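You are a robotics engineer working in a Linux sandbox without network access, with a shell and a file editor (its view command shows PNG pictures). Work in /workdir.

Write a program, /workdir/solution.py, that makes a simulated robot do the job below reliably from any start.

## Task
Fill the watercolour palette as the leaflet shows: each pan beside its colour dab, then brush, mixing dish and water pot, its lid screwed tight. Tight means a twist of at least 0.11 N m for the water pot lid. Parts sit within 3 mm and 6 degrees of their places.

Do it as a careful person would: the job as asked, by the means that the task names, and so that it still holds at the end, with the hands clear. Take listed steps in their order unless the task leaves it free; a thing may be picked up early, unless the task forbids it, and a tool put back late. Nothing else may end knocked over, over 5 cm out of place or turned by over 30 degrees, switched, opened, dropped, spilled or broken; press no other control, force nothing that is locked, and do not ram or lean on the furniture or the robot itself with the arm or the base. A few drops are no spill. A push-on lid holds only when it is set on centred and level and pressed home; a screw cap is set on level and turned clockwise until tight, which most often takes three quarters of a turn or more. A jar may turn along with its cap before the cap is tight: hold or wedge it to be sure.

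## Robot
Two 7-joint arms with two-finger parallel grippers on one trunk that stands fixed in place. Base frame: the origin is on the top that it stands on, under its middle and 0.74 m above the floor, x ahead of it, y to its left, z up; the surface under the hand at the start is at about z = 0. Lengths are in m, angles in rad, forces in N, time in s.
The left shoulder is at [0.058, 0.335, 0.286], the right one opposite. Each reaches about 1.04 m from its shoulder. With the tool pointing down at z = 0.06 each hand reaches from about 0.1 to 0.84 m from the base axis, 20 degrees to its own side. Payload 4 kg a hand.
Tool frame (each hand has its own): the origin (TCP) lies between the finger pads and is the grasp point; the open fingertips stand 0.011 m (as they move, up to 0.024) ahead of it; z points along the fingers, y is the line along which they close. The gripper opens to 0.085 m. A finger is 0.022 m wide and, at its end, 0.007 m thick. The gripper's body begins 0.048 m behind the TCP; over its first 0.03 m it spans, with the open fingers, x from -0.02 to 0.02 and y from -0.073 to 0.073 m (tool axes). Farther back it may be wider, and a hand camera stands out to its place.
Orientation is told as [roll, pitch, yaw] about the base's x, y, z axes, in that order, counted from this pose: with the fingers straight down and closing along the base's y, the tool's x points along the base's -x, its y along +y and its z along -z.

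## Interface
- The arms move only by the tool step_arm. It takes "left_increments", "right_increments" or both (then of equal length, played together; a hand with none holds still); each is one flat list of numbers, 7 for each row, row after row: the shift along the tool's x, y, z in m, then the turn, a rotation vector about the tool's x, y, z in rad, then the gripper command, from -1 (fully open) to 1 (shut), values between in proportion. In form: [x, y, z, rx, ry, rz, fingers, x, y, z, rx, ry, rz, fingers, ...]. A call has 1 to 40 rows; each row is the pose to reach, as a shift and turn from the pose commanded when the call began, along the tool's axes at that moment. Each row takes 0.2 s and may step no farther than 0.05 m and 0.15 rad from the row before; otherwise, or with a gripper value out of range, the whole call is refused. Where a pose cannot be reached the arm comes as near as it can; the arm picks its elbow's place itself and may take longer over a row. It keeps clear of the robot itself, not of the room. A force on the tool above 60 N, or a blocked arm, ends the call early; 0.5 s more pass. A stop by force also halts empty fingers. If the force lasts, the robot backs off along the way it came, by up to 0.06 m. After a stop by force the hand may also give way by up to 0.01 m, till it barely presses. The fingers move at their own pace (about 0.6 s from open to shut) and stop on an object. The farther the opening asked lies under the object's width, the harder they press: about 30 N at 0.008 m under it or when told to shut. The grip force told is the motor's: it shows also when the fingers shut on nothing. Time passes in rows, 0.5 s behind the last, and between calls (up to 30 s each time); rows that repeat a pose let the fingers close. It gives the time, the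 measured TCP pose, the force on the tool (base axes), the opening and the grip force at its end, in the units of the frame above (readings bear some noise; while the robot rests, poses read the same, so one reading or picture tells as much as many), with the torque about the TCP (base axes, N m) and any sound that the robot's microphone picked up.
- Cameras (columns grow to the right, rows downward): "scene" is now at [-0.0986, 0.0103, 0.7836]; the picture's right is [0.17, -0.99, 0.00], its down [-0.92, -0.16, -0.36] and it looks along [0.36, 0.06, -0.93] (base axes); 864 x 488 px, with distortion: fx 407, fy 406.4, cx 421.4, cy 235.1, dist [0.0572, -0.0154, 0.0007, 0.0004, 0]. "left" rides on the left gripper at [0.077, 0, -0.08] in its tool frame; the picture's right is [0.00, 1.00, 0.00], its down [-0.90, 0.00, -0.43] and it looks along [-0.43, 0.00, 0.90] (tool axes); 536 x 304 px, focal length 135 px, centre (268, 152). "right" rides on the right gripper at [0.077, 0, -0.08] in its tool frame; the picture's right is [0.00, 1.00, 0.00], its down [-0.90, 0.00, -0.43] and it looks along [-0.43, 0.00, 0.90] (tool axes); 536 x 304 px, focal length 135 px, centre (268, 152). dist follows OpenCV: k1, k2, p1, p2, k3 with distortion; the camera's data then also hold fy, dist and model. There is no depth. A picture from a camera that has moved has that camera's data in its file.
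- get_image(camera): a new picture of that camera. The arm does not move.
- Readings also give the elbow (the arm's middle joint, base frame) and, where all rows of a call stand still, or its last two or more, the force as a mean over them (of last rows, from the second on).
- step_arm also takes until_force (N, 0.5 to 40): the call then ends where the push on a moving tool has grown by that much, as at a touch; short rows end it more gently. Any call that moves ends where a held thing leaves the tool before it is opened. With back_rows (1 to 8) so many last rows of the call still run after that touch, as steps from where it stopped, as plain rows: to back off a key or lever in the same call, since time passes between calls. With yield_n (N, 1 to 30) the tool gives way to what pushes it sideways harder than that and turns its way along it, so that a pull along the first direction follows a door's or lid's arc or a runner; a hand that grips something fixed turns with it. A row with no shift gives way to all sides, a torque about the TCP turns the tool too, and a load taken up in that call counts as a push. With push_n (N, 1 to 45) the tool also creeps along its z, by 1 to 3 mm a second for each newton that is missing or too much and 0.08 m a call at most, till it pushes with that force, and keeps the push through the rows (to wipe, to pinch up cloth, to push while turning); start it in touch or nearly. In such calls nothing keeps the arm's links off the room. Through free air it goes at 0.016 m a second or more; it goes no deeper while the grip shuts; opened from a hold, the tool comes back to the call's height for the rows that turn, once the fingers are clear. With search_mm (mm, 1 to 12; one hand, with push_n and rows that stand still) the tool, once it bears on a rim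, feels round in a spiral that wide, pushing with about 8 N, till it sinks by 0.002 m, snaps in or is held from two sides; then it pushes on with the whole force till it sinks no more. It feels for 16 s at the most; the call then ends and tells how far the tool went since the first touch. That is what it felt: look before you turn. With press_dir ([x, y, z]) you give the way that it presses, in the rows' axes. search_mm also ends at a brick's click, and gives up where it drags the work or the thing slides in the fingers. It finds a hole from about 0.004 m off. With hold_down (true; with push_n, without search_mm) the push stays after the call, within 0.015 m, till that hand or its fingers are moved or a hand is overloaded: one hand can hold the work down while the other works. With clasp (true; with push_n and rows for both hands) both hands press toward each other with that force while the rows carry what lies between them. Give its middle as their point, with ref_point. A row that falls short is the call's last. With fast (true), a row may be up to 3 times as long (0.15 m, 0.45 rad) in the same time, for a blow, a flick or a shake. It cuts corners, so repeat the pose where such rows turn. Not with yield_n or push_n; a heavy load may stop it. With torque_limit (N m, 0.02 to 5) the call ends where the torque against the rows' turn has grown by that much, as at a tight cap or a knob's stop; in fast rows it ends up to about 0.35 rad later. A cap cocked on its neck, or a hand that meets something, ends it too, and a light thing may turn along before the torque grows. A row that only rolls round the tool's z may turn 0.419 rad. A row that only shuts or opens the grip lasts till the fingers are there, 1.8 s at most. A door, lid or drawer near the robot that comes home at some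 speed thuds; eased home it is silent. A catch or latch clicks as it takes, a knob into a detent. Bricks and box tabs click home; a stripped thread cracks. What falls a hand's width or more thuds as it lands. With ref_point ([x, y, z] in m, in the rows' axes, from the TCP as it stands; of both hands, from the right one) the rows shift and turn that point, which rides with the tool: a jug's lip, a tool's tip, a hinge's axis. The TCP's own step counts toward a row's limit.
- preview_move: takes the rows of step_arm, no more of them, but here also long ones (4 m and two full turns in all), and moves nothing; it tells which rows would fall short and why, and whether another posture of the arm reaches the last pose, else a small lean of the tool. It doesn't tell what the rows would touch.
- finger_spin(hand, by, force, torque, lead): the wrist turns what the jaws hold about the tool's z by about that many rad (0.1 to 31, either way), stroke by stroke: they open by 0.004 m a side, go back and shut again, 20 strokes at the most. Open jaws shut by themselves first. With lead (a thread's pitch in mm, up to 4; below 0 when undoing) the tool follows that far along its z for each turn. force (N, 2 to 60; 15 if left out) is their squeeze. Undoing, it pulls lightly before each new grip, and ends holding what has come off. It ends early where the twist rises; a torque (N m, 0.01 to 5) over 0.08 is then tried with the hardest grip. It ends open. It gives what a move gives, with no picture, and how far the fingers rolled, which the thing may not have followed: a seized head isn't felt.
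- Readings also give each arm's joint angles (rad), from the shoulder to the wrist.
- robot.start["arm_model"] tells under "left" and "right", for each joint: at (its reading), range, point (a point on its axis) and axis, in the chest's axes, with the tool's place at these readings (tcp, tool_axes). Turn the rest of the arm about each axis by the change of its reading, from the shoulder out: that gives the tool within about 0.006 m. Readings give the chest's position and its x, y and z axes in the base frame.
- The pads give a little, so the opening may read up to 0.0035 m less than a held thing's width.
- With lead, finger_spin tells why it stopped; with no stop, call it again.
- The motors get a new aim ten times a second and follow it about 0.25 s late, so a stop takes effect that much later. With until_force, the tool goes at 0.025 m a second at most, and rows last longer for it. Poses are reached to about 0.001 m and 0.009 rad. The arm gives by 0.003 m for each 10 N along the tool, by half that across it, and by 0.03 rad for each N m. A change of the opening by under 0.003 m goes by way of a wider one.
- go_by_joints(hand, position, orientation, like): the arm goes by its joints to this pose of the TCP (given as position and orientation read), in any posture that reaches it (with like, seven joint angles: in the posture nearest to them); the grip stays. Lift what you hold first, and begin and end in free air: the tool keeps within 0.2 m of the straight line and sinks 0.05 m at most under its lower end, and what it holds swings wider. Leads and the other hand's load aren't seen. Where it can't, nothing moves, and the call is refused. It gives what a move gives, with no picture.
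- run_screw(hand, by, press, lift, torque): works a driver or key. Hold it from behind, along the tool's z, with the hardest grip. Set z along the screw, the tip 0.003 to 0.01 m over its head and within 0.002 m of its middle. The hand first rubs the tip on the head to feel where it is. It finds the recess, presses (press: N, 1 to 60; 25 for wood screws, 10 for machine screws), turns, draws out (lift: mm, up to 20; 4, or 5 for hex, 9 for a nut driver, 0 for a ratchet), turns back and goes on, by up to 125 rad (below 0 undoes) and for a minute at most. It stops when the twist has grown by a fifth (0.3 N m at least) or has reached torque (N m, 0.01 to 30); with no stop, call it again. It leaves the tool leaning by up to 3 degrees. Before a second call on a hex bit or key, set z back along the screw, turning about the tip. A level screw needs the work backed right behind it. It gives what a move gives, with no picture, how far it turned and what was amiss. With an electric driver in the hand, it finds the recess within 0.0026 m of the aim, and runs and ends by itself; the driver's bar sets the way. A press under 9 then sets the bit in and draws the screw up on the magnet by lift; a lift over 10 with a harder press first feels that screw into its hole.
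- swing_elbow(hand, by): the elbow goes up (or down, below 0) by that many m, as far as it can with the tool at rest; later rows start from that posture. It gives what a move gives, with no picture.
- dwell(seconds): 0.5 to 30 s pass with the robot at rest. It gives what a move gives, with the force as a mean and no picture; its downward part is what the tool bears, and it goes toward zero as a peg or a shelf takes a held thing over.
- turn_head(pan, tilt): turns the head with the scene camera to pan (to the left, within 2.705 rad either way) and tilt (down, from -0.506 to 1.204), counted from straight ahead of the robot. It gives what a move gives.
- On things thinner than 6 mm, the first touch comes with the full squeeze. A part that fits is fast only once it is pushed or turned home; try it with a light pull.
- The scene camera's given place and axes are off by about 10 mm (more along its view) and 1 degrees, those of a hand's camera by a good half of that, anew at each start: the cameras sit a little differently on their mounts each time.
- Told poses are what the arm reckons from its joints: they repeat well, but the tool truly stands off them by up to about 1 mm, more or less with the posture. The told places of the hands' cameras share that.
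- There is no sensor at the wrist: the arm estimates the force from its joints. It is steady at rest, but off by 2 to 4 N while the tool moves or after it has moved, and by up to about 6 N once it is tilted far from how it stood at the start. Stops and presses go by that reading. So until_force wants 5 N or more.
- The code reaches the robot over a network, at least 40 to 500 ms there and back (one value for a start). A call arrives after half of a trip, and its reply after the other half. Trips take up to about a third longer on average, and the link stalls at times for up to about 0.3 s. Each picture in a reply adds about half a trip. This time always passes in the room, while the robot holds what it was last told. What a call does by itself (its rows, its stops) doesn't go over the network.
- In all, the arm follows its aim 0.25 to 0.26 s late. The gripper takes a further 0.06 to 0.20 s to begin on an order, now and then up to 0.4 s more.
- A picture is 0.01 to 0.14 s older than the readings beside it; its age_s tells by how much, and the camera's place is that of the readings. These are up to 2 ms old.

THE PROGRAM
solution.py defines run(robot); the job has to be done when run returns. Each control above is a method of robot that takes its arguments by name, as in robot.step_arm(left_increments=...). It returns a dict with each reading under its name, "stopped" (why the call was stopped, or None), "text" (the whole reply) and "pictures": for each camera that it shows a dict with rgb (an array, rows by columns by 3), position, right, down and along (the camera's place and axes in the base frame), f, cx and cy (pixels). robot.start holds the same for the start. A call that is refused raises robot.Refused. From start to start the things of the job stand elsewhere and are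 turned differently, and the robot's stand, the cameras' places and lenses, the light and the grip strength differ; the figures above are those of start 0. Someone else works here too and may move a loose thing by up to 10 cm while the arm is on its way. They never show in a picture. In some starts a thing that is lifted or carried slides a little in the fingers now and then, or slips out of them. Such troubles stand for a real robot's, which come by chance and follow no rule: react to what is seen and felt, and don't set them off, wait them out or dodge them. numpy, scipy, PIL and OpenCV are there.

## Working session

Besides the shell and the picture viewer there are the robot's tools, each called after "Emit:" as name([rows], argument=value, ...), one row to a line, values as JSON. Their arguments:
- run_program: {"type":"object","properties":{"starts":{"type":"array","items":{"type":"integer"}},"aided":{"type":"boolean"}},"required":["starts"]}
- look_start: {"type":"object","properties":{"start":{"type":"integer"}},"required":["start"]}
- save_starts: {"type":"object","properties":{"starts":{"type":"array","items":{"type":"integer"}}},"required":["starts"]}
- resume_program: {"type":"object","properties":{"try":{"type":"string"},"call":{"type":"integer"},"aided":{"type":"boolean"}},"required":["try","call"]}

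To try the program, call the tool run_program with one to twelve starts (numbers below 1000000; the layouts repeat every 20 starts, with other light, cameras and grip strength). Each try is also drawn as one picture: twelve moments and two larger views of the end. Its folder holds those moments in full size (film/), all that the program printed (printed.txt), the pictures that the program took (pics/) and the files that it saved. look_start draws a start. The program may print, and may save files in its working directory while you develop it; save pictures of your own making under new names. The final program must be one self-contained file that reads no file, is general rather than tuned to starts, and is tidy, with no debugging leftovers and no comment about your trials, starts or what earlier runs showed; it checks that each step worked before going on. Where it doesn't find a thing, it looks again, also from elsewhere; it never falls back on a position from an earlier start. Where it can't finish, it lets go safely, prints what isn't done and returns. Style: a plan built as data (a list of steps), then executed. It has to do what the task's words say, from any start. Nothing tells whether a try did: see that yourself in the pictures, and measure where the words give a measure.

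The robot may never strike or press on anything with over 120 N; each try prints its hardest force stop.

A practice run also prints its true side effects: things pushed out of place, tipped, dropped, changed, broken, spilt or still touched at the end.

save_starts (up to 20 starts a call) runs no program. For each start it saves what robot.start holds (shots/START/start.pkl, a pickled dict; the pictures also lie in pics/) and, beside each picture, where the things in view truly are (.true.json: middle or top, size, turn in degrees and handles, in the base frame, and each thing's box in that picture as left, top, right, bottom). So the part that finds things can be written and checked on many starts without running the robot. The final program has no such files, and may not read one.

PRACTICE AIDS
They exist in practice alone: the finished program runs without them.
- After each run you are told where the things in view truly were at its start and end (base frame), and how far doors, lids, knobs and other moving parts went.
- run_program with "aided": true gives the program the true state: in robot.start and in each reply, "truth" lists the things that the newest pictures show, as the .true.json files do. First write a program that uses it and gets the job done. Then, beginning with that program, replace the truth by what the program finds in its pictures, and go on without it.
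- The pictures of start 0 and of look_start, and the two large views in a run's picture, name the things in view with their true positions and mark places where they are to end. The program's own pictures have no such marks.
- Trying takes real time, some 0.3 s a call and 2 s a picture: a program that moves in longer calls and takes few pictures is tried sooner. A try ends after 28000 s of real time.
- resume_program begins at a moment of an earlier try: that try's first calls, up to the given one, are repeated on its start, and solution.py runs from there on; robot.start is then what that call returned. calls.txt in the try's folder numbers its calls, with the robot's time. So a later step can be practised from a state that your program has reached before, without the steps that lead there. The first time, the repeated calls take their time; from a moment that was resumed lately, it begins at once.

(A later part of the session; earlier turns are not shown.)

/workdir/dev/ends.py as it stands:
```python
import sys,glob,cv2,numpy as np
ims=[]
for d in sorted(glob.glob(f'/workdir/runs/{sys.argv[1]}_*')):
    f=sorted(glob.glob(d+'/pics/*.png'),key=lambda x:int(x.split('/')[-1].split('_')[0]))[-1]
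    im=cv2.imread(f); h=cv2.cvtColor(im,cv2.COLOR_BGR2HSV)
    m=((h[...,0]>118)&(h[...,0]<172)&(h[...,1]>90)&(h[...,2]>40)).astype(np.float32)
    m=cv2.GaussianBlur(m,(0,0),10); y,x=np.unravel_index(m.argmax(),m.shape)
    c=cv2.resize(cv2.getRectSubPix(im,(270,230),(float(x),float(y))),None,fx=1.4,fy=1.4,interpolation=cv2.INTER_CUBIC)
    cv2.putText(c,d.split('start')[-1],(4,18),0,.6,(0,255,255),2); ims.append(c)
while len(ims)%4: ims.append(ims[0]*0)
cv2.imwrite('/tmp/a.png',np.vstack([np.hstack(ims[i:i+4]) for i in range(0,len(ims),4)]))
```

View /tmp/a.png

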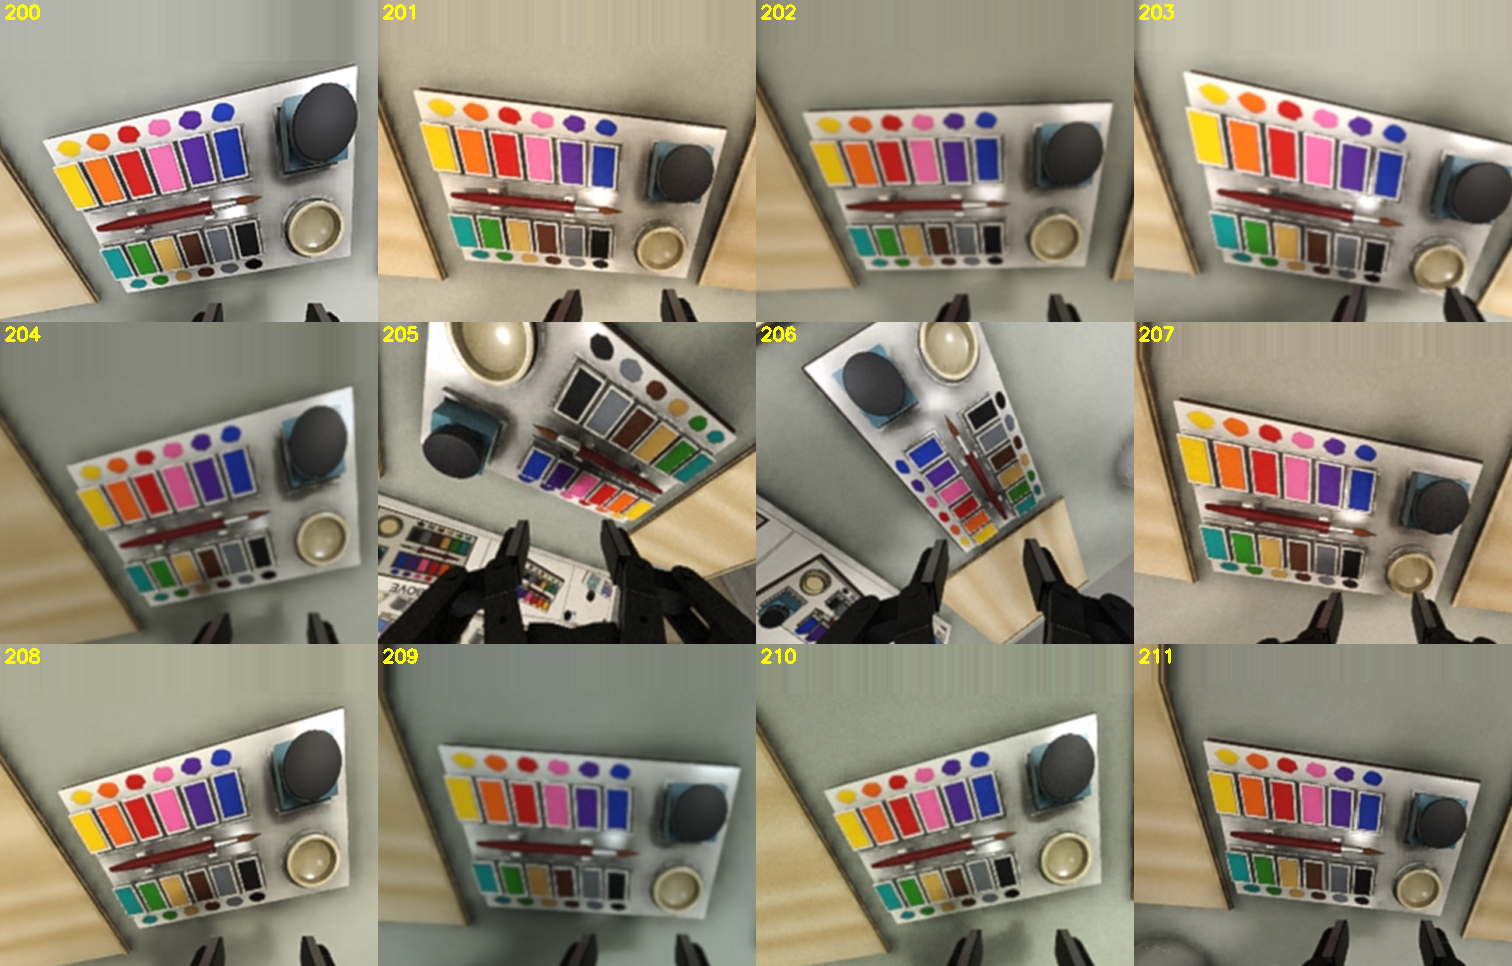

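```bash
cd /workdir/dev; cat p1_geometry.py p6_arm.py
```

```text
"""Fill the watercolour palette: twelve pans, brush, mixing dish, water pot and its lid.

The colour dabs on the palette calibrate the cameras and give the reference colours.
Every part is measured from close by, gripped, measured again in the fingers, set down
by touch and checked in its place.  Poses are 4 x 4 matrices in the base frame.
"""
import contextlib
import functools
import itertools
from dataclasses import dataclass, field

import cv2
import numpy as np
from scipy.optimize import least_squares
from scipy.spatial.transform import Rotation


# ---------------------------------------------------------------- geometry

UP = np.array([0.0, 0.0, 1.0])


def frame(position=(0, 0, 0), turn=(0, 0, 0)):
    """Pose from a position and a rotation vector or matrix."""
    pose = np.eye(4)
    turn = np.asarray(turn, float)
    pose[:3, :3] = turn if turn.ndim == 2 else cv2.Rodrigues(turn)[0]
    pose[:3, 3] = position
    return pose


def flat(x, y, z, yaw=0.0):
    return frame((x, y, z), (0, 0, yaw))


def inverse(pose):
    return frame(-pose[:3, :3].T @ pose[:3, 3], pose[:3, :3].T)


def apply(pose, points):
    return np.asarray(points, float) @ pose[:3, :3].T + pose[:3, 3]


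def raised(pose, by):
    return frame(UP * by) @ pose


def turn_of(pose):
    return Rotation.from_matrix(pose[:3, :3]).as_rotvec()


def yaw_of(pose):
    return np.arctan2(pose[1, 0] - pose[0, 1], pose[0, 0] + pose[1, 1])


def tilt_of(pose):
    return np.arccos(np.clip(pose[2, 2], -1, 1))


def lean_of(pose):
    """How far the steepest axis is from plumb."""
    return np.arccos(min(1, abs(pose[2, :3]).max()))


def apart(a, b):
    """Level distance between two poses."""
    return np.linalg.norm(a[:2, 3] - b[:2, 3])


def blend(a, b, share):
    step = inverse(a) @ b
    return a @ frame(step[:3, 3] * share, turn_of(step) * share)


def wrap(angle):
    return (angle + np.pi) % (2 * np.pi) - np.pi


def unit(vectors):
    return vectors / np.maximum(np.linalg.norm(vectors, axis=-1, keepdims=True), 1e-12)


def lattice(xs, ys, zs):
    return np.stack(np.meshgrid(xs, ys, zs, indexing="ij"), -1).reshape(-1, 3).astype(float)


def oblong(half_x, half_y, z):
    return np.array([(half_x, half_y, z), (-half_x, half_y, z),
                     (-half_x, -half_y, z), (half_x, -half_y, z)])


def along_sides(corners, count):
    shares = (np.arange(count)[:, None, None] + 0.5) / count
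    return (corners * (1 - shares) + np.roll(corners, -1, 0) * shares).reshape(-1, 3)


def ring(radius, z, count=24):
    angles = np.arange(count) * 2 * np.pi / count
    return np.c_[radius * np.cos(angles), radius * np.sin(angles), np.full(count, z)]


# ---------------------------------------------------------------- the arms

DOWN = frame(turn=np.diag([-1.0, 1.0, -1.0]))
UPPER_ARM, FOREARM, HAND = 0.4208, 0.3143, 0.3095
FULL_OPENING = 0.085
TOUCH = 6.5
TRAVEL_HEIGHT = 0.08
HOME_POSTURE = [-1.07, 0.1, 0.0, 1.89, 0.0, 1.16, 1.6]


class Setback(Exception):
    """An attempt did not go as planned."""


class Cramped(Setback):
    """Other things leave the fingers no room."""


class Arm:
    def __init__(self, robot, name, side):
        self.robot, self.name, self.side = robot, name, side
        self.shoulder = np.array([0.06, 0.33 * side, 0.286])
        self.home = flat(0.22, 0.62 * side, 0.27, np.radians(150) * side) @ DOWN
        self.camera = Camera()
        self.opening = FULL_OPENING
        self.spoilt = []
        self.read(robot.start)
        self.aim = self.pose

    def read(self, reply):
        turn = Rotation.from_euler("xyz", reply[self.name + "_orientation"]).as_matrix()
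        self.pose = frame(reply[self.name + "_position"], turn) @ DOWN
        self.gap = reply[self.name + "_finger_gap"]
        self.elbow = np.array(reply[self.name + "_elbow"])
        self.joints = np.array(reply[self.name + "_joint angles"])

    def solids(self, whole):
        """The arm's column, and if asked its moving links too."""
        chain = [self.shoulder * (1, 1, 0), self.shoulder]
        if whole:
            chain += [self.elbow, *apply(self.pose, [(0, 0, -HAND), (0.02, 0, -0.01)])]
        return [rod(a, b, radius) for a, b, radius in zip(chain, chain[1:], (0.05, 0.065, 0.06, 0.08))]

    def to_wrist(self, pose):
        return pose[:3, 3] - HAND * pose[:3, 2] - self.shoulder

    def bearing(self, pose):
        x, y, _ = self.to_wrist(pose)
        return np.arctan2(y, x)

    def twist(self, pose):
        """The hand's turn from the middle of the last joint's range."""
        return wrap(yaw_of(pose @ DOWN) - self.bearing(pose) - np.pi)

    def present_twist(self):
        by_joint = -self.side * (self.joints[4] + self.joints[6])
        return by_joint + wrap(self.twist(self.aim) - by_joint)

    def strain(self, pose):
        """How awkward a tool pose is for this arm; infinite where it is out of reach."""
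        wrist = self.to_wrist(pose)
        reach, twist, bearing = np.linalg.norm(wrist), abs(self.twist(pose)), self.side * self.bearing(pose)
        if not (0.256 < np.hypot(*wrist[:2]) and reach < 0.715 and twist < 2.45 and -1.5 < bearing < 2.1):
            return np.inf
        if np.hypot(*(wrist + (0, 2 * self.shoulder[1], 0))[:2]) < 0.19:
            return np.inf
        slope = np.arcsin(wrist[2] / reach) - np.arccos(
            (reach ** 2 + FOREARM ** 2 - UPPER_ARM ** 2) / (2 * reach * FOREARM))
        outward, upward = unit(wrist[:2]) @ pose[:2, 2], pose[2, 2]
        bend = outward * np.sin(slope) - upward * np.cos(slope)
        if bend < 0 or outward * np.cos(slope) + upward * np.sin(slope) < np.cos(1.9):
            return np.inf
        failures = sum(steps_between(pose, other, 0.035) < 1.5 for other in self.spoilt)
        return 10 * max(0, 0.3 - reach, reach - 0.62) + 0.6 * max(0, twist - 1.6) + 3 * max(0, 0.25 - bend) + failures

    def effort(self, start, goal):
        """A measure of the way between two poses."""
        return (np.linalg.norm(goal[:3, 3] - start[:3, 3]) + 0.2 * abs(self.twist(goal) - self.twist(start))
                + 0.2 * np.linalg.norm(goal[:3, 2] - start[:3, 2]))

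    def swing(self, start, goal, stride):
        """Poses from start to goal that keep the wrist off the shoulder and off its stop."""
        ends = []
        for pose, twist in ((start, self.present_twist()), (goal, self.twist(goal))):
            lean = turn_of(flat(0, 0, 0, -self.bearing(pose)) @ pose @ DOWN @ flat(0, 0, 0, -twist - np.pi))
            ends.append(np.r_[self.bearing(pose), np.hypot(*self.to_wrist(pose)[:2]), pose[2, 3], twist, lean])
        sweep = min(abs(ends[1][0] - ends[0][0]), 3) + 1e-6
        poses = []
        for share in np.linspace(0, 1, 160)[1:]:
            bearing, radius, z, twist, *lean = ends[0] + share * (ends[1] - ends[0])
            chord = np.sin(sweep) / (np.sin(sweep * (1 - share)) / ends[0][1] + np.sin(sweep * share) / ends[1][1])
            easy = 0.31 + 0.25 * np.linalg.norm(lean) + 0.6 * max(0, z - 0.17)
            wrist = flat(*self.shoulder, bearing) @ frame((max(chord, min(radius, easy)), 0, 0), lean)
            pose = wrist @ flat(0, 0, -HAND, twist + np.pi) @ DOWN
            poses.append(raised(pose, z - pose[2, 3]))
        lengths = np.cumsum([steps_between(a, b, stride) for a, b in zip([start] + poses, poses)])
        marks = np.linspace(0, lengths[-1], int(lengths[-1] * 1.15) + 2)[1:-1]
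        return [poses[i] for i in np.searchsorted(lengths, marks)] + [goal]

    def rows(self, poses, stride):
        rows, last = [], self.aim
        for pose in poses:
            count = max(1, int(np.ceil(steps_between(last, pose, stride))))
            for share in np.arange(1, count + 1) / count:
                step = inverse(self.aim) @ blend(last, pose, share)
                rows.append([*step[:3, 3], *turn_of(step), 1 - 2 * self.opening / FULL_OPENING])
            last = pose
        return rows

    def follow(self, poses, stride=0.045, **options):
        """Move through the poses; gives why the move was stopped, or None."""
        poses = list(poses)
        while poses:
            count = min(len(poses), 18)
            while count > 1 and len(self.rows(poses[:count], stride)) > 20:
                count -= 1
            batch, poses = poses[:count], poses[count:]
            numbers = [float(x) for row in self.rows(batch, stride) for x in row]
            reply = self.robot.step_arm(**{self.name + "_increments": numbers}, **options)
            self.read(reply)
            if reply["stopped"] or steps_between(self.pose, batch[-1], 0.008) > 0.5:
                self.aim = self.pose
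                return reply["stopped"] or "the hand fell short"
            self.aim = blend(batch[-1], self.pose, 0.3)
        return None

    def move(self, *poses, stride=0.045):
        stopped = self.follow(poses, stride)
        if stopped:
            raise Setback(stopped)

    def feel(self, pose):
        """Move gently toward a pose; tells whether a touch, felt twice, stopped the hand short of it."""
        return all(self.follow([pose], until_force=TOUCH) and steps_between(self.pose, pose, short) > 1
                   for short in (0.004, 0.002))

    def set_opening(self, opening):
        self.opening = float(np.clip(opening, 0, FULL_OPENING))
        self.follow([self.aim] * 3)

    def travel(self, goal, room, opening=None, load=None):
        """Go up, across and down to a pose, as low as is clear; load: points of a held part."""
        stride = 0.04 if load is None else 0.03
        routes = []
        for height in TRAVEL_HEIGHT + np.array([0, 0.012, 0.025, 0.04, 0.07, 0.1, 0.15, 0.19]):
            start, end = (raised(pose, max(0, height - pose[2, 3])) for pose in (self.aim, goal))
            route = [start, *self.swing(start, end, stride)]
            gap = min(min(room.hand_gaps(pose, max(self.gap, opening or 0)).min(),
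                          1 if load is None else room.gaps(apply(pose, load)).min()) for pose in route)
            routes.append((gap - 0.05 * height, route))
            if gap >= 0.012:
                break
        _, route = max(routes, key=lambda route: route[0])
        try:
            if opening is not None:
                if route[0][2, 3] > self.aim[2, 3] + 0.015:
                    self.move(route[0], stride=stride)
                self.opening = opening
            self.move(*route, goal, goal)
        except Setback:
            self.spoilt.append(goal)
            raise

    def tangled(self):
        """Whether the shoulder or the wrist has turned over."""
        return self.joints[1] < 0 or abs(self.joints[4]) > 1.6 or self.joints[5] < -0.6

    def change_posture(self, pose):
        """Go by the joints to a pose, in a posture like that at home; tells whether there was a way."""
        angles = Rotation.from_matrix((pose @ DOWN)[:3, :3]).as_euler("xyz")
        try:
            self.read(self.robot.go_by_joints(hand=self.name, position=pose[:3, 3].tolist(),
                                              orientation=angles.tolist(), like=HOME_POSTURE))
        except self.robot.Refused:
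            return False
        self.aim = self.pose
        return True

    def untangle(self):
        """At home, take the posture that leaves all joints room; a wrist turns over only when straight."""
        if (self.tangled() or abs(self.joints - HOME_POSTURE).max() > 1.2) and not self.change_posture(self.home):
            wrist = apply(self.aim, (0, 0, -HAND))
            self.move(frame(wrist, 0.9 * unit(np.cross(wrist - self.shoulder, UP))) @ frame(-wrist) @ self.aim)
            self.change_posture(self.aim)
            self.move(self.home)

    def look(self):
        picture = self.robot.get_image(camera=self.name)["pictures"][self.name]
        return View(picture, self.camera, self.pose, self.gap)

    def spin(self, by, **options):
        """Turn what lies between the fingers; gives how far they rolled and why they stopped."""
        reply = self.robot.finger_spin(hand=self.name, by=by, **options)
        self.read(reply)
        self.aim, self.opening = self.pose, min(self.gap, FULL_OPENING)
        return abs(reply["fingers rolled"]), reply["stopped"] or ""


def steps_between(a, b, stride):
    """How many rows it takes from one pose to another."""
    turn = np.arccos(np.clip((np.sum(a[:3, :3] * b[:3, :3]) - 1) / 2, -1, 1))
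    return max(np.linalg.norm(b[:3, 3] - a[:3, 3]) / stride, turn / 0.135)
```

```bash
cd /workdir; grep -n "#" solution.py | cut -c1-170; grep -n -i "open(\|pickle\|truth\|trial\|debug\|start [0-9]\|import " solution.py; python3 -m pyflakes solution.py 2>&1 | head
```

```text
18:# ---------------------------------------------------------------- geometry
102:# ---------------------------------------------------------------- the things
104:# Rough colours, as shares of the palette's white, in the order of the dabs.
114:# The palette's frame lies on the table under the middle of the dabs.
215:# The leaflet's frame lies at the middle of its foot, with z up along its leaning face.
222:# ---------------------------------------------------------------- pictures
314:# ---------------------------------------------------------------- the palette
427:# ---------------------------------------------------------------- finding parts
668:    if name == "brush":  # its shadow has the same outline
813:        if kind is PAN and best and tilt_of(best.pose) > 2.5:  # a pan's rim has the same outline as its underside
853:# ---------------------------------------------------------------- the surroundings
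1045:# ---------------------------------------------------------------- the arms
1249:# ---------------------------------------------------------------- choosing grips and views
1256:# Places in the tool's frame that its camera sees past the fingers.
1412:# ---------------------------------------------------------------- keeping track of things
1467:        # Shadows blur the brush's height, but in line with the slots of its cradles it can only lie in them.
1713:            if known.cost < MEASURED:  # it was there before, so it is worth a look from elsewhere
1771:# ---------------------------------------------------------------- the job
1784:# The middle pan of each three goes in first: the brush's cradles leave room to grip it only by its sides.
1897:        return transfer or self.plan(name, aside, boards=False)  # the fingers can feel for a board's edge
1968:        if name == "brush" or lean_of(lay) > 0.15:  # the brush's rests, or whatever propped it up, stay behind
2110:            except Exception as trouble:  # a setback, a refused call or a picture that upsets a fit
7:import contextlib
8:import functools
9:import itertools
10:from dataclasses import dataclass, field
12:import cv2
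13:import numpy as np
14:from scipy.optimize import least_squares
15:from scipy.spatial.transform import Rotation
python3.13: No module named pyflakes
```

Emit:
run_program(starts=[212,213,214,215,216,217,218,219,233,234,237,238])

```text
start 212: the program ran to its end; ended at 834 s after 438 calls; force stops 0; side effects: none; picture: runs/027_start212/film.png
truly, at the start (base frame, m): paint pan middle [0.348, 0.192, 0.012], turned 82.0 degrees; paint pan middle [0.08, 0.178, 0.006], turned 74.0 degrees; paint pan middle [0.162, -0.259, 0.01], turned 48.0 degrees; paint pan middle [0.298, 0.219, 0.012], turned 95.0 degrees; paint pan middle [0.199, 0.332, 0.012], turned 78.0 degrees; paint pan middle [0.228, -0.426, 0.012], turned -166.0 degrees; paint pan middle [0.264, 0.177, 0.012], turned 126.0 degrees; paint pan middle [0.372, 0.133, 0.012], turned 70.0 degrees; paint pan middle [0.099, 0.248, 0.006], turned -79.0 degrees; paint pan middle [0.222, -0.369, 0.012], turned 120.0 degrees; paint pan middle [0.303, 0.269, 0.012], turned 65.0 degrees; paint pan middle [0.463, 0.222, 0.006], turned -106.0 degrees; pocket brush middle [0.369, -0.358, 0.018], turned -94.0 degrees; square water pot middle [0.296, -0.267, 0.024], turned -94.0 degrees; mixing dish middle [0.285, -0.413, 0.014], turned -94.0 degrees; water pot lid middle [0.291, -0.339, 0.012], turned -94.0 degrees
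truly, at the end (base frame, m): paint pan middle [0.291, 0.045, 0.024], turned 90.0 degrees; paint pan middle [0.291, 0.022, 0.024], turned 90.0 degrees; paint pan middle [0.291, -0.002, 0.024], turned 90.0 degrees; paint pan middle [0.291, -0.025, 0.024], turned 90.0 degrees; paint pan middle [0.291, -0.048, 0.024], turned 90.0 degrees; paint pan middle [0.291, -0.072, 0.024], turned -90.0 degrees; paint pan middle [0.229, 0.045, 0.024], turned 90.0 degrees; paint pan middle [0.229, 0.022, 0.024], turned 90.0 degrees; paint pan middle [0.229, -0.002, 0.024], turned -90.0 degrees; paint pan middle [0.229, -0.025, 0.024], turned 90.0 degrees; paint pan middle [0.229, -0.048, 0.024], turned 90.0 degrees; paint pan middle [0.229, -0.071, 0.024], turned -90.0 degrees; pocket brush middle [0.26, -0.023, 0.03], turned -90.0 degrees; square water pot middle [0.292, -0.127, 0.036], turned -88.0 degrees; mixing dish middle [0.229, -0.127, 0.026], turned -26.0 degrees; water pot lid middle [0.292, -0.127, 0.053], turned 72.0 degrees
The palette is filled and the lid is tight.

start 213: the program ran to its end; ended at 930 s after 430 calls; force stops 0; side effects: none; picture: runs/027_start213/film.png
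truly, at the start (base frame, m): paint pan middle [0.332, 0.2, 0.012], turned -138.0 degrees; paint pan middle [0.154, 0.116, 0.011], turned 85.0 degrees; paint pan middle [0.178, -0.268, 0.012], turned 148.0 degrees; paint pan middle [0.28, 0.225, 0.012], turned -81.0 degrees; paint pan middle [0.172, 0.266, 0.012], turned -126.0 degrees; paint pan middle [0.261, -0.494, 0.006], turned -131.0 degrees; paint pan middle [0.28, 0.153, 0.012], turned -99.0 degrees; paint pan middle [0.411, 0.141, 0.01], turned 64.0 degrees; paint pan middle [0.146, 0.212, 0.006], turned -15.0 degrees; paint pan middle [0.233, -0.319, 0.012], turned -119.0 degrees; paint pan middle [0.307, 0.271, 0.012], turned 20.0 degrees; paint pan middle [0.529, 0.255, 0.006], turned 131.0 degrees; pocket brush middle [0.363, -0.335, 0.018], turned -90.0 degrees; square water pot middle [0.283, -0.25, 0.024], turned -90.0 degrees; mixing dish middle [0.258, -0.412, 0.014], turned 126.0 degrees; water pot lid middle [0.283, -0.322, 0.012], turned -90.0 degrees
truly, at the end (base frame, m): paint pan middle [0.291, 0.045, 0.024], turned -90.0 degrees; paint pan middle [0.291, 0.022, 0.024], turned 90.0 degrees; paint pan middle [0.291, -0.002, 0.024], turned -90.0 degrees; paint pan middle [0.291, -0.025, 0.024], turned -90.0 degrees; paint pan middle [0.291, -0.048, 0.024], turned -90.0 degrees; paint pan middle [0.291, -0.072, 0.024], turned -90.0 degrees; paint pan middle [0.229, 0.045, 0.024], turned -90.0 degrees; paint pan middle [0.229, 0.021, 0.024], turned -90.0 degrees; paint pan middle [0.229, -0.002, 0.024], turned 90.0 degrees; paint pan middle [0.229, -0.025, 0.024], turned -90.0 degrees; paint pan middle [0.229, -0.048, 0.024], turned -90.0 degrees; paint pan middle [0.229, -0.071,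 0.024], turned -90.0 degrees; pocket brush middle [0.26, -0.022, 0.03], turned -90.0 degrees; square water pot middle [0.292, -0.127, 0.036], turned -88.0 degrees; mixing dish middle [0.229, -0.127, 0.026], turned -162.0 degrees; water pot lid middle [0.292, -0.127, 0.053], turned 68.0 degrees
put brown: stopped in row 12 (right hand): the held thing left the tool; the commanded pose is now the measured one
put brown: it is not where it was thought to be
The palette is filled and the lid is tight.

start 214: the program ran to its end; ended at 905 s after 424 calls; force stops 0; side effects: none; picture: runs/027_start214/film.png
truly, at the start (base frame, m): paint pan middle [0.507, 0.322, 0.006], turned -105.0 degrees; paint pan middle [0.245, 0.238, 0.012], turned -167.0 degrees; paint pan middle [0.196, -0.123, 0.006], turned -3.0 degrees; paint pan middle [0.356, 0.328, 0.012], turned -167.0 degrees; paint pan middle [0.268, 0.43, 0.012], turned 108.0 degrees; paint pan middle [0.349, -0.406, 0.006], turned 156.0 degrees; paint pan middle [0.356, 0.255, 0.012], turned 64.0 degrees; paint pan middle [0.433, 0.222, 0.012], turned -119.0 degrees; paint pan middle [0.195, 0.287, 0.01], turned 170.0 degrees; paint pan middle [0.17, -0.281, 0.006], turned -68.0 degrees; paint pan middle [0.345, 0.383, 0.012], turned -1.0 degrees; paint pan middle [0.385, 0.386, 0.012], turned -68.0 degrees; pocket brush middle [0.462, -0.219, 0.018], turned -86.0 degrees; square water pot middle [0.41, -0.118, 0.024], turned -52.0 degrees; mixing dish middle [0.387, -0.287, 0.014], turned -86.0 degrees; water pot lid middle [0.409, -0.198, 0.012], turned -114.0 degrees
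truly, at the end (base frame, m): paint pan middle [0.342, 0.145, 0.024], turned -90.0 degrees; paint pan middle [0.342, 0.121, 0.024], turned 90.0 degrees; paint pan middle [0.342, 0.099, 0.024], turned -90.0 degrees; paint pan middle [0.342, 0.075, 0.024], turned 90.0 degrees; paint pan middle [0.341, 0.051, 0.024], turned 90.0 degrees; paint pan middle [0.341, 0.028, 0.024], turned -90.0 degrees; paint pan middle [0.28, 0.145, 0.024], turned -90.0 degrees; paint pan middle [0.279, 0.121, 0.024], turned -90.0 degrees; paint pan middle [0.279, 0.099, 0.024], turned 90.0 degrees; paint pan middle [0.279, 0.075, 0.024], turned -90.0 degrees; paint pan middle [0.279, 0.052, 0.024], turned -90.0 degrees; paint pan middle [0.278, 0.029, 0.024], turned -90.0 degrees; pocket brush middle [0.31, 0.078, 0.03], turned -90.0 degrees; square water pot middle [0.342, -0.027, 0.036], turned 0.0 degrees; mixing dish middle [0.278, -0.027, 0.026], turned -84.0 degrees; water pot lid middle [0.342, -0.027, 0.053], turned 65.0 degrees
The palette is filled and the lid is tight.

start 215: the program ran to its end; ended at 820 s after 438 calls; force stops 0; side effects: none; picture: runs/027_start215/film.png
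truly, at the start (base frame, m): paint pan middle [0.463, 0.416, 0.01], turned -138.0 degrees; paint pan middle [0.195, 0.364, 0.009], turned 144.0 degrees; paint pan middle [0.208, -0.031, 0.006], turned -125.0 degrees; paint pan middle [0.359, 0.442, 0.012], turned 169.0 degrees; paint pan middle [0.23, 0.512, 0.012], turned 88.0 degrees; paint pan middle [0.1, -0.168, 0.006], turned 102.0 degrees; paint pan middle [0.327, 0.385, 0.012], turned 90.0 degrees; paint pan middle [0.466, 0.326, 0.01], turned -47.0 degrees; paint pan middle [0.214, 0.425, 0.012], turned 55.0 degrees; paint pan middle [0.1, -0.007, 0.006], turned -92.0 degrees; paint pan middle [0.328, 0.525, 0.012], turned -49.0 degrees; paint pan middle [0.445, 0.525, 0.012], turned 118.0 degrees; pocket brush middle [0.457, -0.132, 0.018], turned -91.0 degrees; square water pot middle [0.393, -0.06, 0.024], turned -73.0 degrees; mixing dish middle [0.412, -0.313, 0.008], turned 116.0 degrees; water pot lid middle [0.357, -0.148, 0.012], turned -53.0 degrees
truly, at the end (base frame, m): paint pan middle [0.341, 0.245, 0.024], turned 90.0 degrees; paint pan middle [0.341, 0.221, 0.024], turned 91.0 degrees; paint pan middle [0.341, 0.198, 0.024], turned -90.0 degrees; paint pan middle [0.341, 0.175, 0.024], turned 90.0 degrees; paint pan middle [0.341, 0.152, 0.024], turned 90.0 degrees; paint pan middle [0.341, 0.129, 0.024], turned 90.0 degrees; paint pan middle [0.279, 0.245, 0.024], turned -90.0 degrees; paint pan middle [0.279, 0.221, 0.024], turned -90.0 degrees; paint pan middle [0.279, 0.198, 0.024], turned -90.0 degrees; paint pan middle [0.279, 0.175, 0.024], turned -90.0 degrees; paint pan middle [0.279, 0.152, 0.024], turned -90.0 degrees; paint pan middle [0.279, 0.129, 0.024], turned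 90.0 degrees; pocket brush middle [0.31, 0.178, 0.03], turned -90.0 degrees; square water pot middle [0.342, 0.073, 0.036], turned -89.0 degrees; mixing dish middle [0.278, 0.072, 0.026], turned -178.0 degrees; water pot lid middle [0.342, 0.073, 0.053], turned 159.0 degrees
put lid: stopped in row 10 (right hand): the held thing left the tool; the commanded pose is now the measured one
The palette is filled and the lid is tight.

start 216: the program ran to its end; ended at 790 s after 425 calls; force stops 0; side effects: none; picture: runs/027_start216/film.png
truly, at the start (base frame, m): paint pan middle [0.46, 0.229, 0.01], turned -32.0 degrees; paint pan middle [0.205, 0.183, 0.011], turned 135.0 degrees; paint pan middle [0.165, -0.259, 0.006], turned -53.0 degrees; paint pan middle [0.349, 0.271, 0.012], turned 173.0 degrees; paint pan middle [0.266, 0.377, 0.012], turned 135.0 degrees; paint pan middle [0.283, -0.461, 0.006], turned 19.0 degrees; paint pan middle [0.36, 0.189, 0.012], turned -171.0 degrees; paint pan middle [0.429, 0.106, 0.006], turned -6.0 degrees; paint pan middle [0.202, 0.23, 0.01], turned 158.0 degrees; paint pan middle [0.235, -0.286, 0.012], turned -42.0 degrees; paint pan middle [0.321, 0.364, 0.012], turned 24.0 degrees; paint pan middle [0.415, 0.303, 0.012], turned -25.0 degrees; pocket brush middle [0.413, -0.285, 0.018], turned -90.0 degrees; square water pot middle [0.306, -0.201, 0.024], turned -65.0 degrees; mixing dish middle [0.322, -0.344, 0.014], turned 44.0 degrees; water pot lid middle [0.35, -0.259, 0.012], turned 164.0 degrees
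truly, at the end (base frame, m): paint pan middle [0.342, 0.094, 0.024], turned -91.0 degrees; paint pan middle [0.341, 0.071, 0.024], turned 89.0 degrees; paint pan middle [0.341, 0.048, 0.024], turned -91.0 degrees; paint pan middle [0.341, 0.025, 0.024], turned 89.0 degrees; paint pan middle [0.341, 0.002, 0.024], turned 89.0 degrees; paint pan middle [0.34, -0.021, 0.024], turned 89.0 degrees; paint pan middle [0.279, 0.095, 0.024], turned -91.0 degrees; paint pan middle [0.279, 0.072, 0.024], turned -90.0 degrees; paint pan middle [0.279, 0.049, 0.024], turned 89.0 degrees; paint pan middle [0.279, 0.026, 0.024], turned 90.0 degrees; paint pan middle [0.279, 0.003, 0.024], turned -91.0 degrees; paint pan middle [0.278, -0.021, 0.024], turned -91.0 degrees; pocket brush middle [0.31, 0.027, 0.03], turned -91.0 degrees; square water pot middle [0.34, -0.077, 0.036], turned -91.0 degrees; mixing dish middle [0.277, -0.076, 0.026], turned 96.0 degrees; water pot lid middle [0.34, -0.077, 0.053], turned 18.0 degrees
put ochre: it is not where it was thought to be
The palette is filled and the lid is tight.

start 217: the program ran to its end; ended at 822 s after 411 calls; force stops 0; side effects: none; picture: runs/027_start217/film.png
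truly, at the start (base frame, m): paint pan middle [0.489, 0.253, 0.006], turned 2.0 degrees; paint pan middle [0.246, 0.2, 0.012], turned -116.0 degrees; paint pan middle [0.149, -0.186, 0.006], turned 104.0 degrees; paint pan middle [0.327, 0.225, 0.012], turned -85.0 degrees; paint pan middle [0.253, 0.302, 0.012], turned -84.0 degrees; paint pan middle [0.321, 0.166, 0.012], turned -103.0 degrees; paint pan middle [0.539, 0.225, 0.006], turned 167.0 degrees; paint pan middle [0.28, 0.237, 0.012], turned -88.0 degrees; paint pan middle [0.196, -0.269, 0.006], turned -121.0 degrees; paint pan middle [0.383, 0.306, 0.012], turned 100.0 degrees; paint pan middle [0.565, 0.29, 0.006], turned -159.0 degrees; pocket brush middle [0.448, -0.333, 0.018], turned -83.0 degrees; square water pot middle [0.358, -0.259, 0.024], turned -83.0 degrees; mixing dish middle [0.395, -0.414, 0.014], turned 46.0 degrees; water pot lid middle [0.356, -0.328, 0.012], turned -173.0 degrees; paint parts board middle [0.365, -0.334, 0.01], turned -83.0 degrees
truly, at the end (base frame, m): paint pan middle [0.341, 0.045, 0.024], turned 90.0 degrees; paint pan middle [0.341, 0.022, 0.024], turned 90.0 degrees; paint pan middle [0.341, -0.001, 0.024], turned 90.0 degrees; paint pan middle [0.341, -0.025, 0.024], turned -90.0 degrees; paint pan middle [0.341, -0.048, 0.024], turned -90.0 degrees; paint pan middle [0.341, -0.072, 0.024], turned -90.0 degrees; paint pan middle [0.279, 0.045, 0.024], turned -90.0 degrees; paint pan middle [0.279, 0.021, 0.024], turned 90.0 degrees; paint pan middle [0.278, -0.001, 0.024], turned -90.0 degrees; paint pan middle [0.279, -0.025, 0.024], turned -90.0 degrees; paint pan middle [0.279, -0.048, 0.024], turned 90.0 degrees; paint pan middle [0.279, -0.071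, 0.024], turned 90.0 degrees; pocket brush middle [0.31, -0.022, 0.03], turned -90.0 degrees; square water pot middle [0.342, -0.127, 0.036], turned -91.0 degrees; mixing dish middle [0.278, -0.128, 0.026], turned 104.0 degrees; water pot lid middle [0.342, -0.127, 0.053], turned 36.0 degrees
The palette is filled and the lid is tight.

start 218: the program ran to its end; ended at 816 s after 416 calls; force stops 0; side effects: none; picture: runs/027_start218/film.png
truly, at the start (base frame, m): paint pan middle [0.408, 0.225, 0.012], turned -93.0 degrees; paint pan middle [0.116, 0.09, 0.006], turned -150.0 degrees; paint pan middle [0.191, -0.097, 0.006], turned 105.0 degrees; paint pan middle [0.299, 0.242, 0.012], turned -176.0 degrees; paint pan middle [0.128, 0.23, 0.006], turned 102.0 degrees; paint pan middle [0.233, -0.423, 0.012], turned 101.0 degrees; paint pan middle [0.316, 0.167, 0.012], turned -121.0 degrees; paint pan middle [0.373, 0.147, 0.012], turned -86.0 degrees; paint pan middle [0.239, 0.187, 0.012], turned 161.0 degrees; paint pan middle [0.146, -0.206, 0.006], turned -156.0 degrees; paint pan middle [0.33, 0.297, 0.012], turned -95.0 degrees; paint pan middle [0.363, 0.258, 0.012], turned 106.0 degrees; pocket brush middle [0.43, -0.371, 0.018], turned -95.0 degrees; square water pot middle [0.288, -0.265, 0.024], turned 43.0 degrees; mixing dish middle [0.346, -0.426, 0.014], turned -95.0 degrees; water pot lid middle [0.28, -0.32, 0.012], turned 103.0 degrees
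truly, at the end (base frame, m): paint pan middle [0.341, 0.045, 0.024], turned -90.0 degrees; paint pan middle [0.341, 0.021, 0.024], turned -90.0 degrees; paint pan middle [0.341, -0.002, 0.024], turned 90.0 degrees; paint pan middle [0.341, -0.025, 0.024], turned 90.0 degrees; paint pan middle [0.341, -0.049, 0.024], turned 90.0 degrees; paint pan middle [0.341, -0.072, 0.024], turned -90.0 degrees; paint pan middle [0.278, 0.045, 0.024], turned -90.0 degrees; paint pan middle [0.279, 0.021, 0.024], turned -90.0 degrees; paint pan middle [0.279, -0.002, 0.024], turned 90.0 degrees; paint pan middle [0.279, -0.025, 0.024], turned -90.0 degrees; paint pan middle [0.279, -0.048, 0.024], turned -90.0 degrees; paint pan middle [0.279, -0.072, 0.024], turned 90.0 degrees; pocket brush middle [0.309, -0.023, 0.03], turned -90.0 degrees; square water pot middle [0.342, -0.127, 0.036], turned 91.0 degrees; mixing dish middle [0.278, -0.127, 0.026], turned -36.0 degrees; water pot lid middle [0.342, -0.127, 0.053], turned -41.0 degrees
The palette is filled and the lid is tight.

start 219: the program ran to its end; ended at 873 s after 413 calls; force stops 0; side effects: none; picture: runs/027_start219/film.png
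truly, at the start (base frame, m): paint pan middle [0.373, 0.314, 0.012], turned 22.0 degrees; paint pan middle [0.226, 0.282, 0.012], turned -61.0 degrees; paint pan middle [0.288, -0.181, 0.012], turned 27.0 degrees; paint pan middle [0.33, 0.325, 0.012], turned -81.0 degrees; paint pan middle [0.179, 0.367, 0.006], turned -70.0 degrees; paint pan middle [0.205, -0.359, 0.006], turned -148.0 degrees; paint pan middle [0.335, 0.221, 0.012], turned 65.0 degrees; paint pan middle [0.453, 0.231, 0.012], turned -23.0 degrees; paint pan middle [0.252, 0.325, 0.012], turned -81.0 degrees; paint pan middle [0.239, -0.219, 0.012], turned 165.0 degrees; paint pan middle [0.33, 0.397, 0.012], turned -95.0 degrees; paint pan middle [0.455, 0.379, 0.011], turned -126.0 degrees; pocket brush middle [0.413, -0.235, 0.018], turned -90.0 degrees; square water pot middle [0.339, -0.131, 0.024], turned -10.0 degrees; mixing dish middle [0.333, -0.297, 0.014], turned -90.0 degrees; water pot lid middle [0.357, -0.237, 0.012], turned -169.0 degrees
truly, at the end (base frame, m): paint pan middle [0.341, 0.144, 0.024], turned 90.0 degrees; paint pan middle [0.341, 0.121, 0.024], turned -90.0 degrees; paint pan middle [0.341, 0.098, 0.024], turned 90.0 degrees; paint pan middle [0.341, 0.075, 0.024], turned 90.0 degrees; paint pan middle [0.341, 0.052, 0.024], turned -90.0 degrees; paint pan middle [0.341, 0.029, 0.024], turned -90.0 degrees; paint pan middle [0.279, 0.145, 0.024], turned -90.0 degrees; paint pan middle [0.279, 0.121, 0.024], turned -90.0 degrees; paint pan middle [0.279, 0.099, 0.024], turned -90.0 degrees; paint pan middle [0.279, 0.075, 0.024], turned 90.0 degrees; paint pan middle [0.279, 0.052, 0.024], turned -90.0 degrees; paint pan middle [0.279, 0.029, 0.024],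 turned 89.0 degrees; pocket brush middle [0.31, 0.078, 0.03], turned -90.0 degrees; square water pot middle [0.342, -0.027, 0.036], turned 0.0 degrees; mixing dish middle [0.279, -0.027, 0.026], turned -88.0 degrees; water pot lid middle [0.342, -0.027, 0.053], turned 25.0 degrees
put purple: it is not where it was thought to be
The palette is filled and the lid is tight.

start 233: the program ran to its end; ended at 983 s after 441 calls; force stops 0; side effects: none; picture: runs/027_start233/film.png
truly, at the start (base frame, m): paint pan middle [0.332, 0.2, 0.012], turned -138.0 degrees; paint pan middle [0.154, 0.116, 0.011], turned 85.0 degrees; paint pan middle [0.178, -0.268, 0.012], turned 148.0 degrees; paint pan middle [0.28, 0.225, 0.012], turned -81.0 degrees; paint pan middle [0.172, 0.266, 0.012], turned -126.0 degrees; paint pan middle [0.261, -0.494, 0.006], turned -131.0 degrees; paint pan middle [0.28, 0.153, 0.012], turned -99.0 degrees; paint pan middle [0.411, 0.141, 0.01], turned 64.0 degrees; paint pan middle [0.146, 0.212, 0.006], turned -15.0 degrees; paint pan middle [0.233, -0.319, 0.012], turned -119.0 degrees; paint pan middle [0.307, 0.271, 0.012], turned 20.0 degrees; paint pan middle [0.529, 0.255, 0.006], turned 131.0 degrees; pocket brush middle [0.363, -0.335, 0.018], turned -90.0 degrees; square water pot middle [0.283, -0.25, 0.024], turned -90.0 degrees; mixing dish middle [0.258, -0.412, 0.014], turned 126.0 degrees; water pot lid middle [0.283, -0.322, 0.012], turned -90.0 degrees
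truly, at the end (base frame, m): paint pan middle [0.291, 0.045, 0.024], turned -90.0 degrees; paint pan middle [0.291, 0.022, 0.024], turned 90.0 degrees; paint pan middle [0.291, -0.001, 0.024], turned -90.0 degrees; paint pan middle [0.291, -0.025, 0.024], turned -90.0 degrees; paint pan middle [0.291, -0.048, 0.024], turned -90.0 degrees; paint pan middle [0.291, -0.072, 0.024], turned -90.0 degrees; paint pan middle [0.229, 0.045, 0.024], turned -90.0 degrees; paint pan middle [0.229, 0.022, 0.024], turned -90.0 degrees; paint pan middle [0.229, -0.001, 0.024], turned 90.0 degrees; paint pan middle [0.229, -0.025, 0.024], turned 90.0 degrees; paint pan middle [0.229, -0.048, 0.024], turned -90.0 degrees; paint pan middle [0.229, -0.071, 0.024], turned -90.0 degrees; pocket brush middle [0.26, -0.022, 0.03], turned -90.0 degrees; square water pot middle [0.292, -0.127, 0.036], turned -89.0 degrees; mixing dish middle [0.227, -0.127, 0.026], turned -157.0 degrees; water pot lid middle [0.292, -0.127, 0.053], turned 69.0 degrees
The palette is filled and the lid is tight.

start 234: the program ran to its end; ended at 970 s after 439 calls; force stops 0; side effects: none; picture: runs/027_start234/film.png
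truly, at the start (base frame, m): paint pan middle [0.507, 0.321, 0.006], turned -105.0 degrees; paint pan middle [0.245, 0.238, 0.012], turned -167.0 degrees; paint pan middle [0.196, -0.123, 0.006], turned -3.0 degrees; paint pan middle [0.356, 0.328, 0.012], turned -167.0 degrees; paint pan middle [0.268, 0.43, 0.012], turned 108.0 degrees; paint pan middle [0.349, -0.406, 0.006], turned 156.0 degrees; paint pan middle [0.356, 0.255, 0.012], turned 64.0 degrees; paint pan middle [0.433, 0.221, 0.012], turned -119.0 degrees; paint pan middle [0.195, 0.287, 0.01], turned 170.0 degrees; paint pan middle [0.17, -0.281, 0.006], turned -68.0 degrees; paint pan middle [0.345, 0.383, 0.012], turned -1.0 degrees; paint pan middle [0.385, 0.386, 0.012], turned -68.0 degrees; pocket brush middle [0.462, -0.219, 0.018], turned -86.0 degrees; square water pot middle [0.41, -0.118, 0.024], turned -52.0 degrees; mixing dish middle [0.387, -0.287, 0.014], turned -86.0 degrees; water pot lid middle [0.409, -0.198, 0.012], turned -114.0 degrees
truly, at the end (base frame, m): paint pan middle [0.342, 0.144, 0.024], turned -91.0 degrees; paint pan middle [0.342, 0.121, 0.024], turned 89.0 degrees; paint pan middle [0.342, 0.098, 0.024], turned 89.0 degrees; paint pan middle [0.342, 0.074, 0.024], turned 89.0 degrees; paint pan middle [0.341, 0.051, 0.024], turned 89.0 degrees; paint pan middle [0.341, 0.028, 0.024], turned -91.0 degrees; paint pan middle [0.28, 0.145, 0.024], turned -91.0 degrees; paint pan middle [0.28, 0.121, 0.024], turned -91.0 degrees; paint pan middle [0.28, 0.099, 0.024], turned 89.0 degrees; paint pan middle [0.279, 0.075, 0.024], turned -91.0 degrees; paint pan middle [0.28, 0.052, 0.024], turned -91.0 degrees; paint pan middle [0.279, 0.029, 0.024], turned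 -91.0 degrees; pocket brush middle [0.31, 0.077, 0.03], turned -91.0 degrees; square water pot middle [0.342, -0.028, 0.036], turned -1.0 degrees; mixing dish middle [0.278, -0.027, 0.026], turned -78.0 degrees; water pot lid middle [0.342, -0.028, 0.053], turned 65.0 degrees
put red: it is not where it was thought to be
put red: it is not where it was thought to be
put green: it is not where it was thought to be
The palette is filled and the lid is tight.

start 237: the program ran to its end; ended at 858 s after 448 calls; force stops 0; side effects: none; picture: runs/027_start237/film.png
truly, at the start (base frame, m): paint pan middle [0.489, 0.253, 0.006], turned 2.0 degrees; paint pan middle [0.246, 0.2, 0.012], turned -116.0 degrees; paint pan middle [0.149, -0.186, 0.006], turned 104.0 degrees; paint pan middle [0.327, 0.225, 0.012], turned -85.0 degrees; paint pan middle [0.253, 0.302, 0.012], turned -84.0 degrees; paint pan middle [0.321, 0.166, 0.012], turned -103.0 degrees; paint pan middle [0.539, 0.224, 0.006], turned 167.0 degrees; paint pan middle [0.28, 0.237, 0.012], turned -88.0 degrees; paint pan middle [0.196, -0.269, 0.006], turned -121.0 degrees; paint pan middle [0.383, 0.306, 0.012], turned 100.0 degrees; paint pan middle [0.566, 0.289, 0.006], turned -159.0 degrees; pocket brush middle [0.448, -0.334, 0.018], turned -83.0 degrees; square water pot middle [0.358, -0.259, 0.024], turned -83.0 degrees; mixing dish middle [0.395, -0.414, 0.014], turned 46.0 degrees; water pot lid middle [0.356, -0.328, 0.012], turned -173.0 degrees; paint parts board middle [0.365, -0.334, 0.01], turned -83.0 degrees
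truly, at the end (base frame, m): paint pan middle [0.341, 0.045, 0.024], turned 90.0 degrees; paint pan middle [0.341, 0.022, 0.024], turned 90.0 degrees; paint pan middle [0.341, -0.002, 0.024], turned 90.0 degrees; paint pan middle [0.341, -0.025, 0.024], turned -90.0 degrees; paint pan middle [0.341, -0.048, 0.024], turned -90.0 degrees; paint pan middle [0.341, -0.072, 0.024], turned -90.0 degrees; paint pan middle [0.279, 0.044, 0.024], turned -90.0 degrees; paint pan middle [0.279, 0.021, 0.024], turned 90.0 degrees; paint pan middle [0.279, -0.001, 0.024], turned -90.0 degrees; paint pan middle [0.279, -0.025, 0.024], turned -90.0 degrees; paint pan middle [0.279, -0.049, 0.024], turned -90.0 degrees; paint pan middle [0.279, -0.072, 0.024], turned 90.0 degrees; pocket brush middle [0.31, -0.023, 0.03], turned -90.0 degrees; square water pot middle [0.342, -0.127, 0.036], turned -89.0 degrees; mixing dish middle [0.278, -0.128, 0.026], turned 105.0 degrees; water pot lid middle [0.342, -0.127, 0.053], turned 48.0 degrees
put blue: stopped in row 9 (right hand): the held thing left the tool; the commanded pose is now the measured one
put grey: stopped in row 13 (left hand): the held thing left the tool; the commanded pose is now the measured one
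The palette is filled and the lid is tight.

start 238: the program ran to its end; ended at 788 s after 381 calls; force stops 0; side effects: none; picture: runs/027_start238/film.png
truly, at the start (base frame, m): paint pan middle [0.408, 0.225, 0.012], turned -93.0 degrees; paint pan middle [0.116, 0.09, 0.006], turned -150.0 degrees; paint pan middle [0.191, -0.097, 0.006], turned 105.0 degrees; paint pan middle [0.299, 0.242, 0.012], turned -176.0 degrees; paint pan middle [0.128, 0.23, 0.006], turned 102.0 degrees; paint pan middle [0.233, -0.423, 0.012], turned 101.0 degrees; paint pan middle [0.316, 0.167, 0.012], turned -121.0 degrees; paint pan middle [0.373, 0.147, 0.012], turned -86.0 degrees; paint pan middle [0.239, 0.187, 0.012], turned 161.0 degrees; paint pan middle [0.146, -0.206, 0.006], turned -156.0 degrees; paint pan middle [0.33, 0.297, 0.012], turned -95.0 degrees; paint pan middle [0.363, 0.258, 0.012], turned 106.0 degrees; pocket brush middle [0.43, -0.371, 0.018], turned -95.0 degrees; square water pot middle [0.288, -0.265, 0.024], turned 43.0 degrees; mixing dish middle [0.346, -0.426, 0.014], turned -95.0 degrees; water pot lid middle [0.28, -0.32, 0.012], turned 103.0 degrees
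truly, at the end (base frame, m): paint pan middle [0.342, 0.044, 0.024], turned -91.0 degrees; paint pan middle [0.342, 0.021, 0.024], turned 89.0 degrees; paint pan middle [0.342, -0.002, 0.024], turned 90.0 degrees; paint pan middle [0.341, -0.026, 0.024], turned -90.0 degrees; paint pan middle [0.341, -0.049, 0.024], turned 89.0 degrees; paint pan middle [0.341, -0.072, 0.024], turned -91.0 degrees; paint pan middle [0.28, 0.045, 0.024], turned -91.0 degrees; paint pan middle [0.28, 0.021, 0.024], turned -91.0 degrees; paint pan middle [0.279, -0.002, 0.024], turned 89.0 degrees; paint pan middle [0.28, -0.025, 0.024], turned -90.0 degrees; paint pan middle [0.279, -0.048, 0.024], turned -90.0 degrees; paint pan middle [0.279, -0.071, 0.024], turned 90.0 degrees; pocket brush middle [0.31, -0.022, 0.03], turned -91.0 degrees; square water pot middle [0.342, -0.127, 0.036], turned 89.0 degrees; mixing dish middle [0.278, -0.127, 0.026], turned -32.0 degrees; water pot lid middle [0.342, -0.127, 0.053], turned -43.0 degrees
The palette is filled and the lid is tight.
```

```bash
cd /workdir; python3 dev/ends.py 027; cmp solution.py dev/solution_026.py && cmp solution.py runs/027_start238/solution.py && echo same; for p in "left the tool" "did not close" "not where" "is filled"; do echo "$p: $(cat runs/02[67]_*/printed.txt | grep -c "$p") in $(grep -l "$p" runs/02[67]_*/printed.txt | wc -l) tries"; done; cat runs/02[67]_*/printed.txt | grep -v "left the tool\|did not close\|not where\|is filled"
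```

```text
same
left the tool: 7 in 6 tries
did not close: 2 in 2 tries
not where: 16 in 10 tries
is filled: 24 in 24 tries
```

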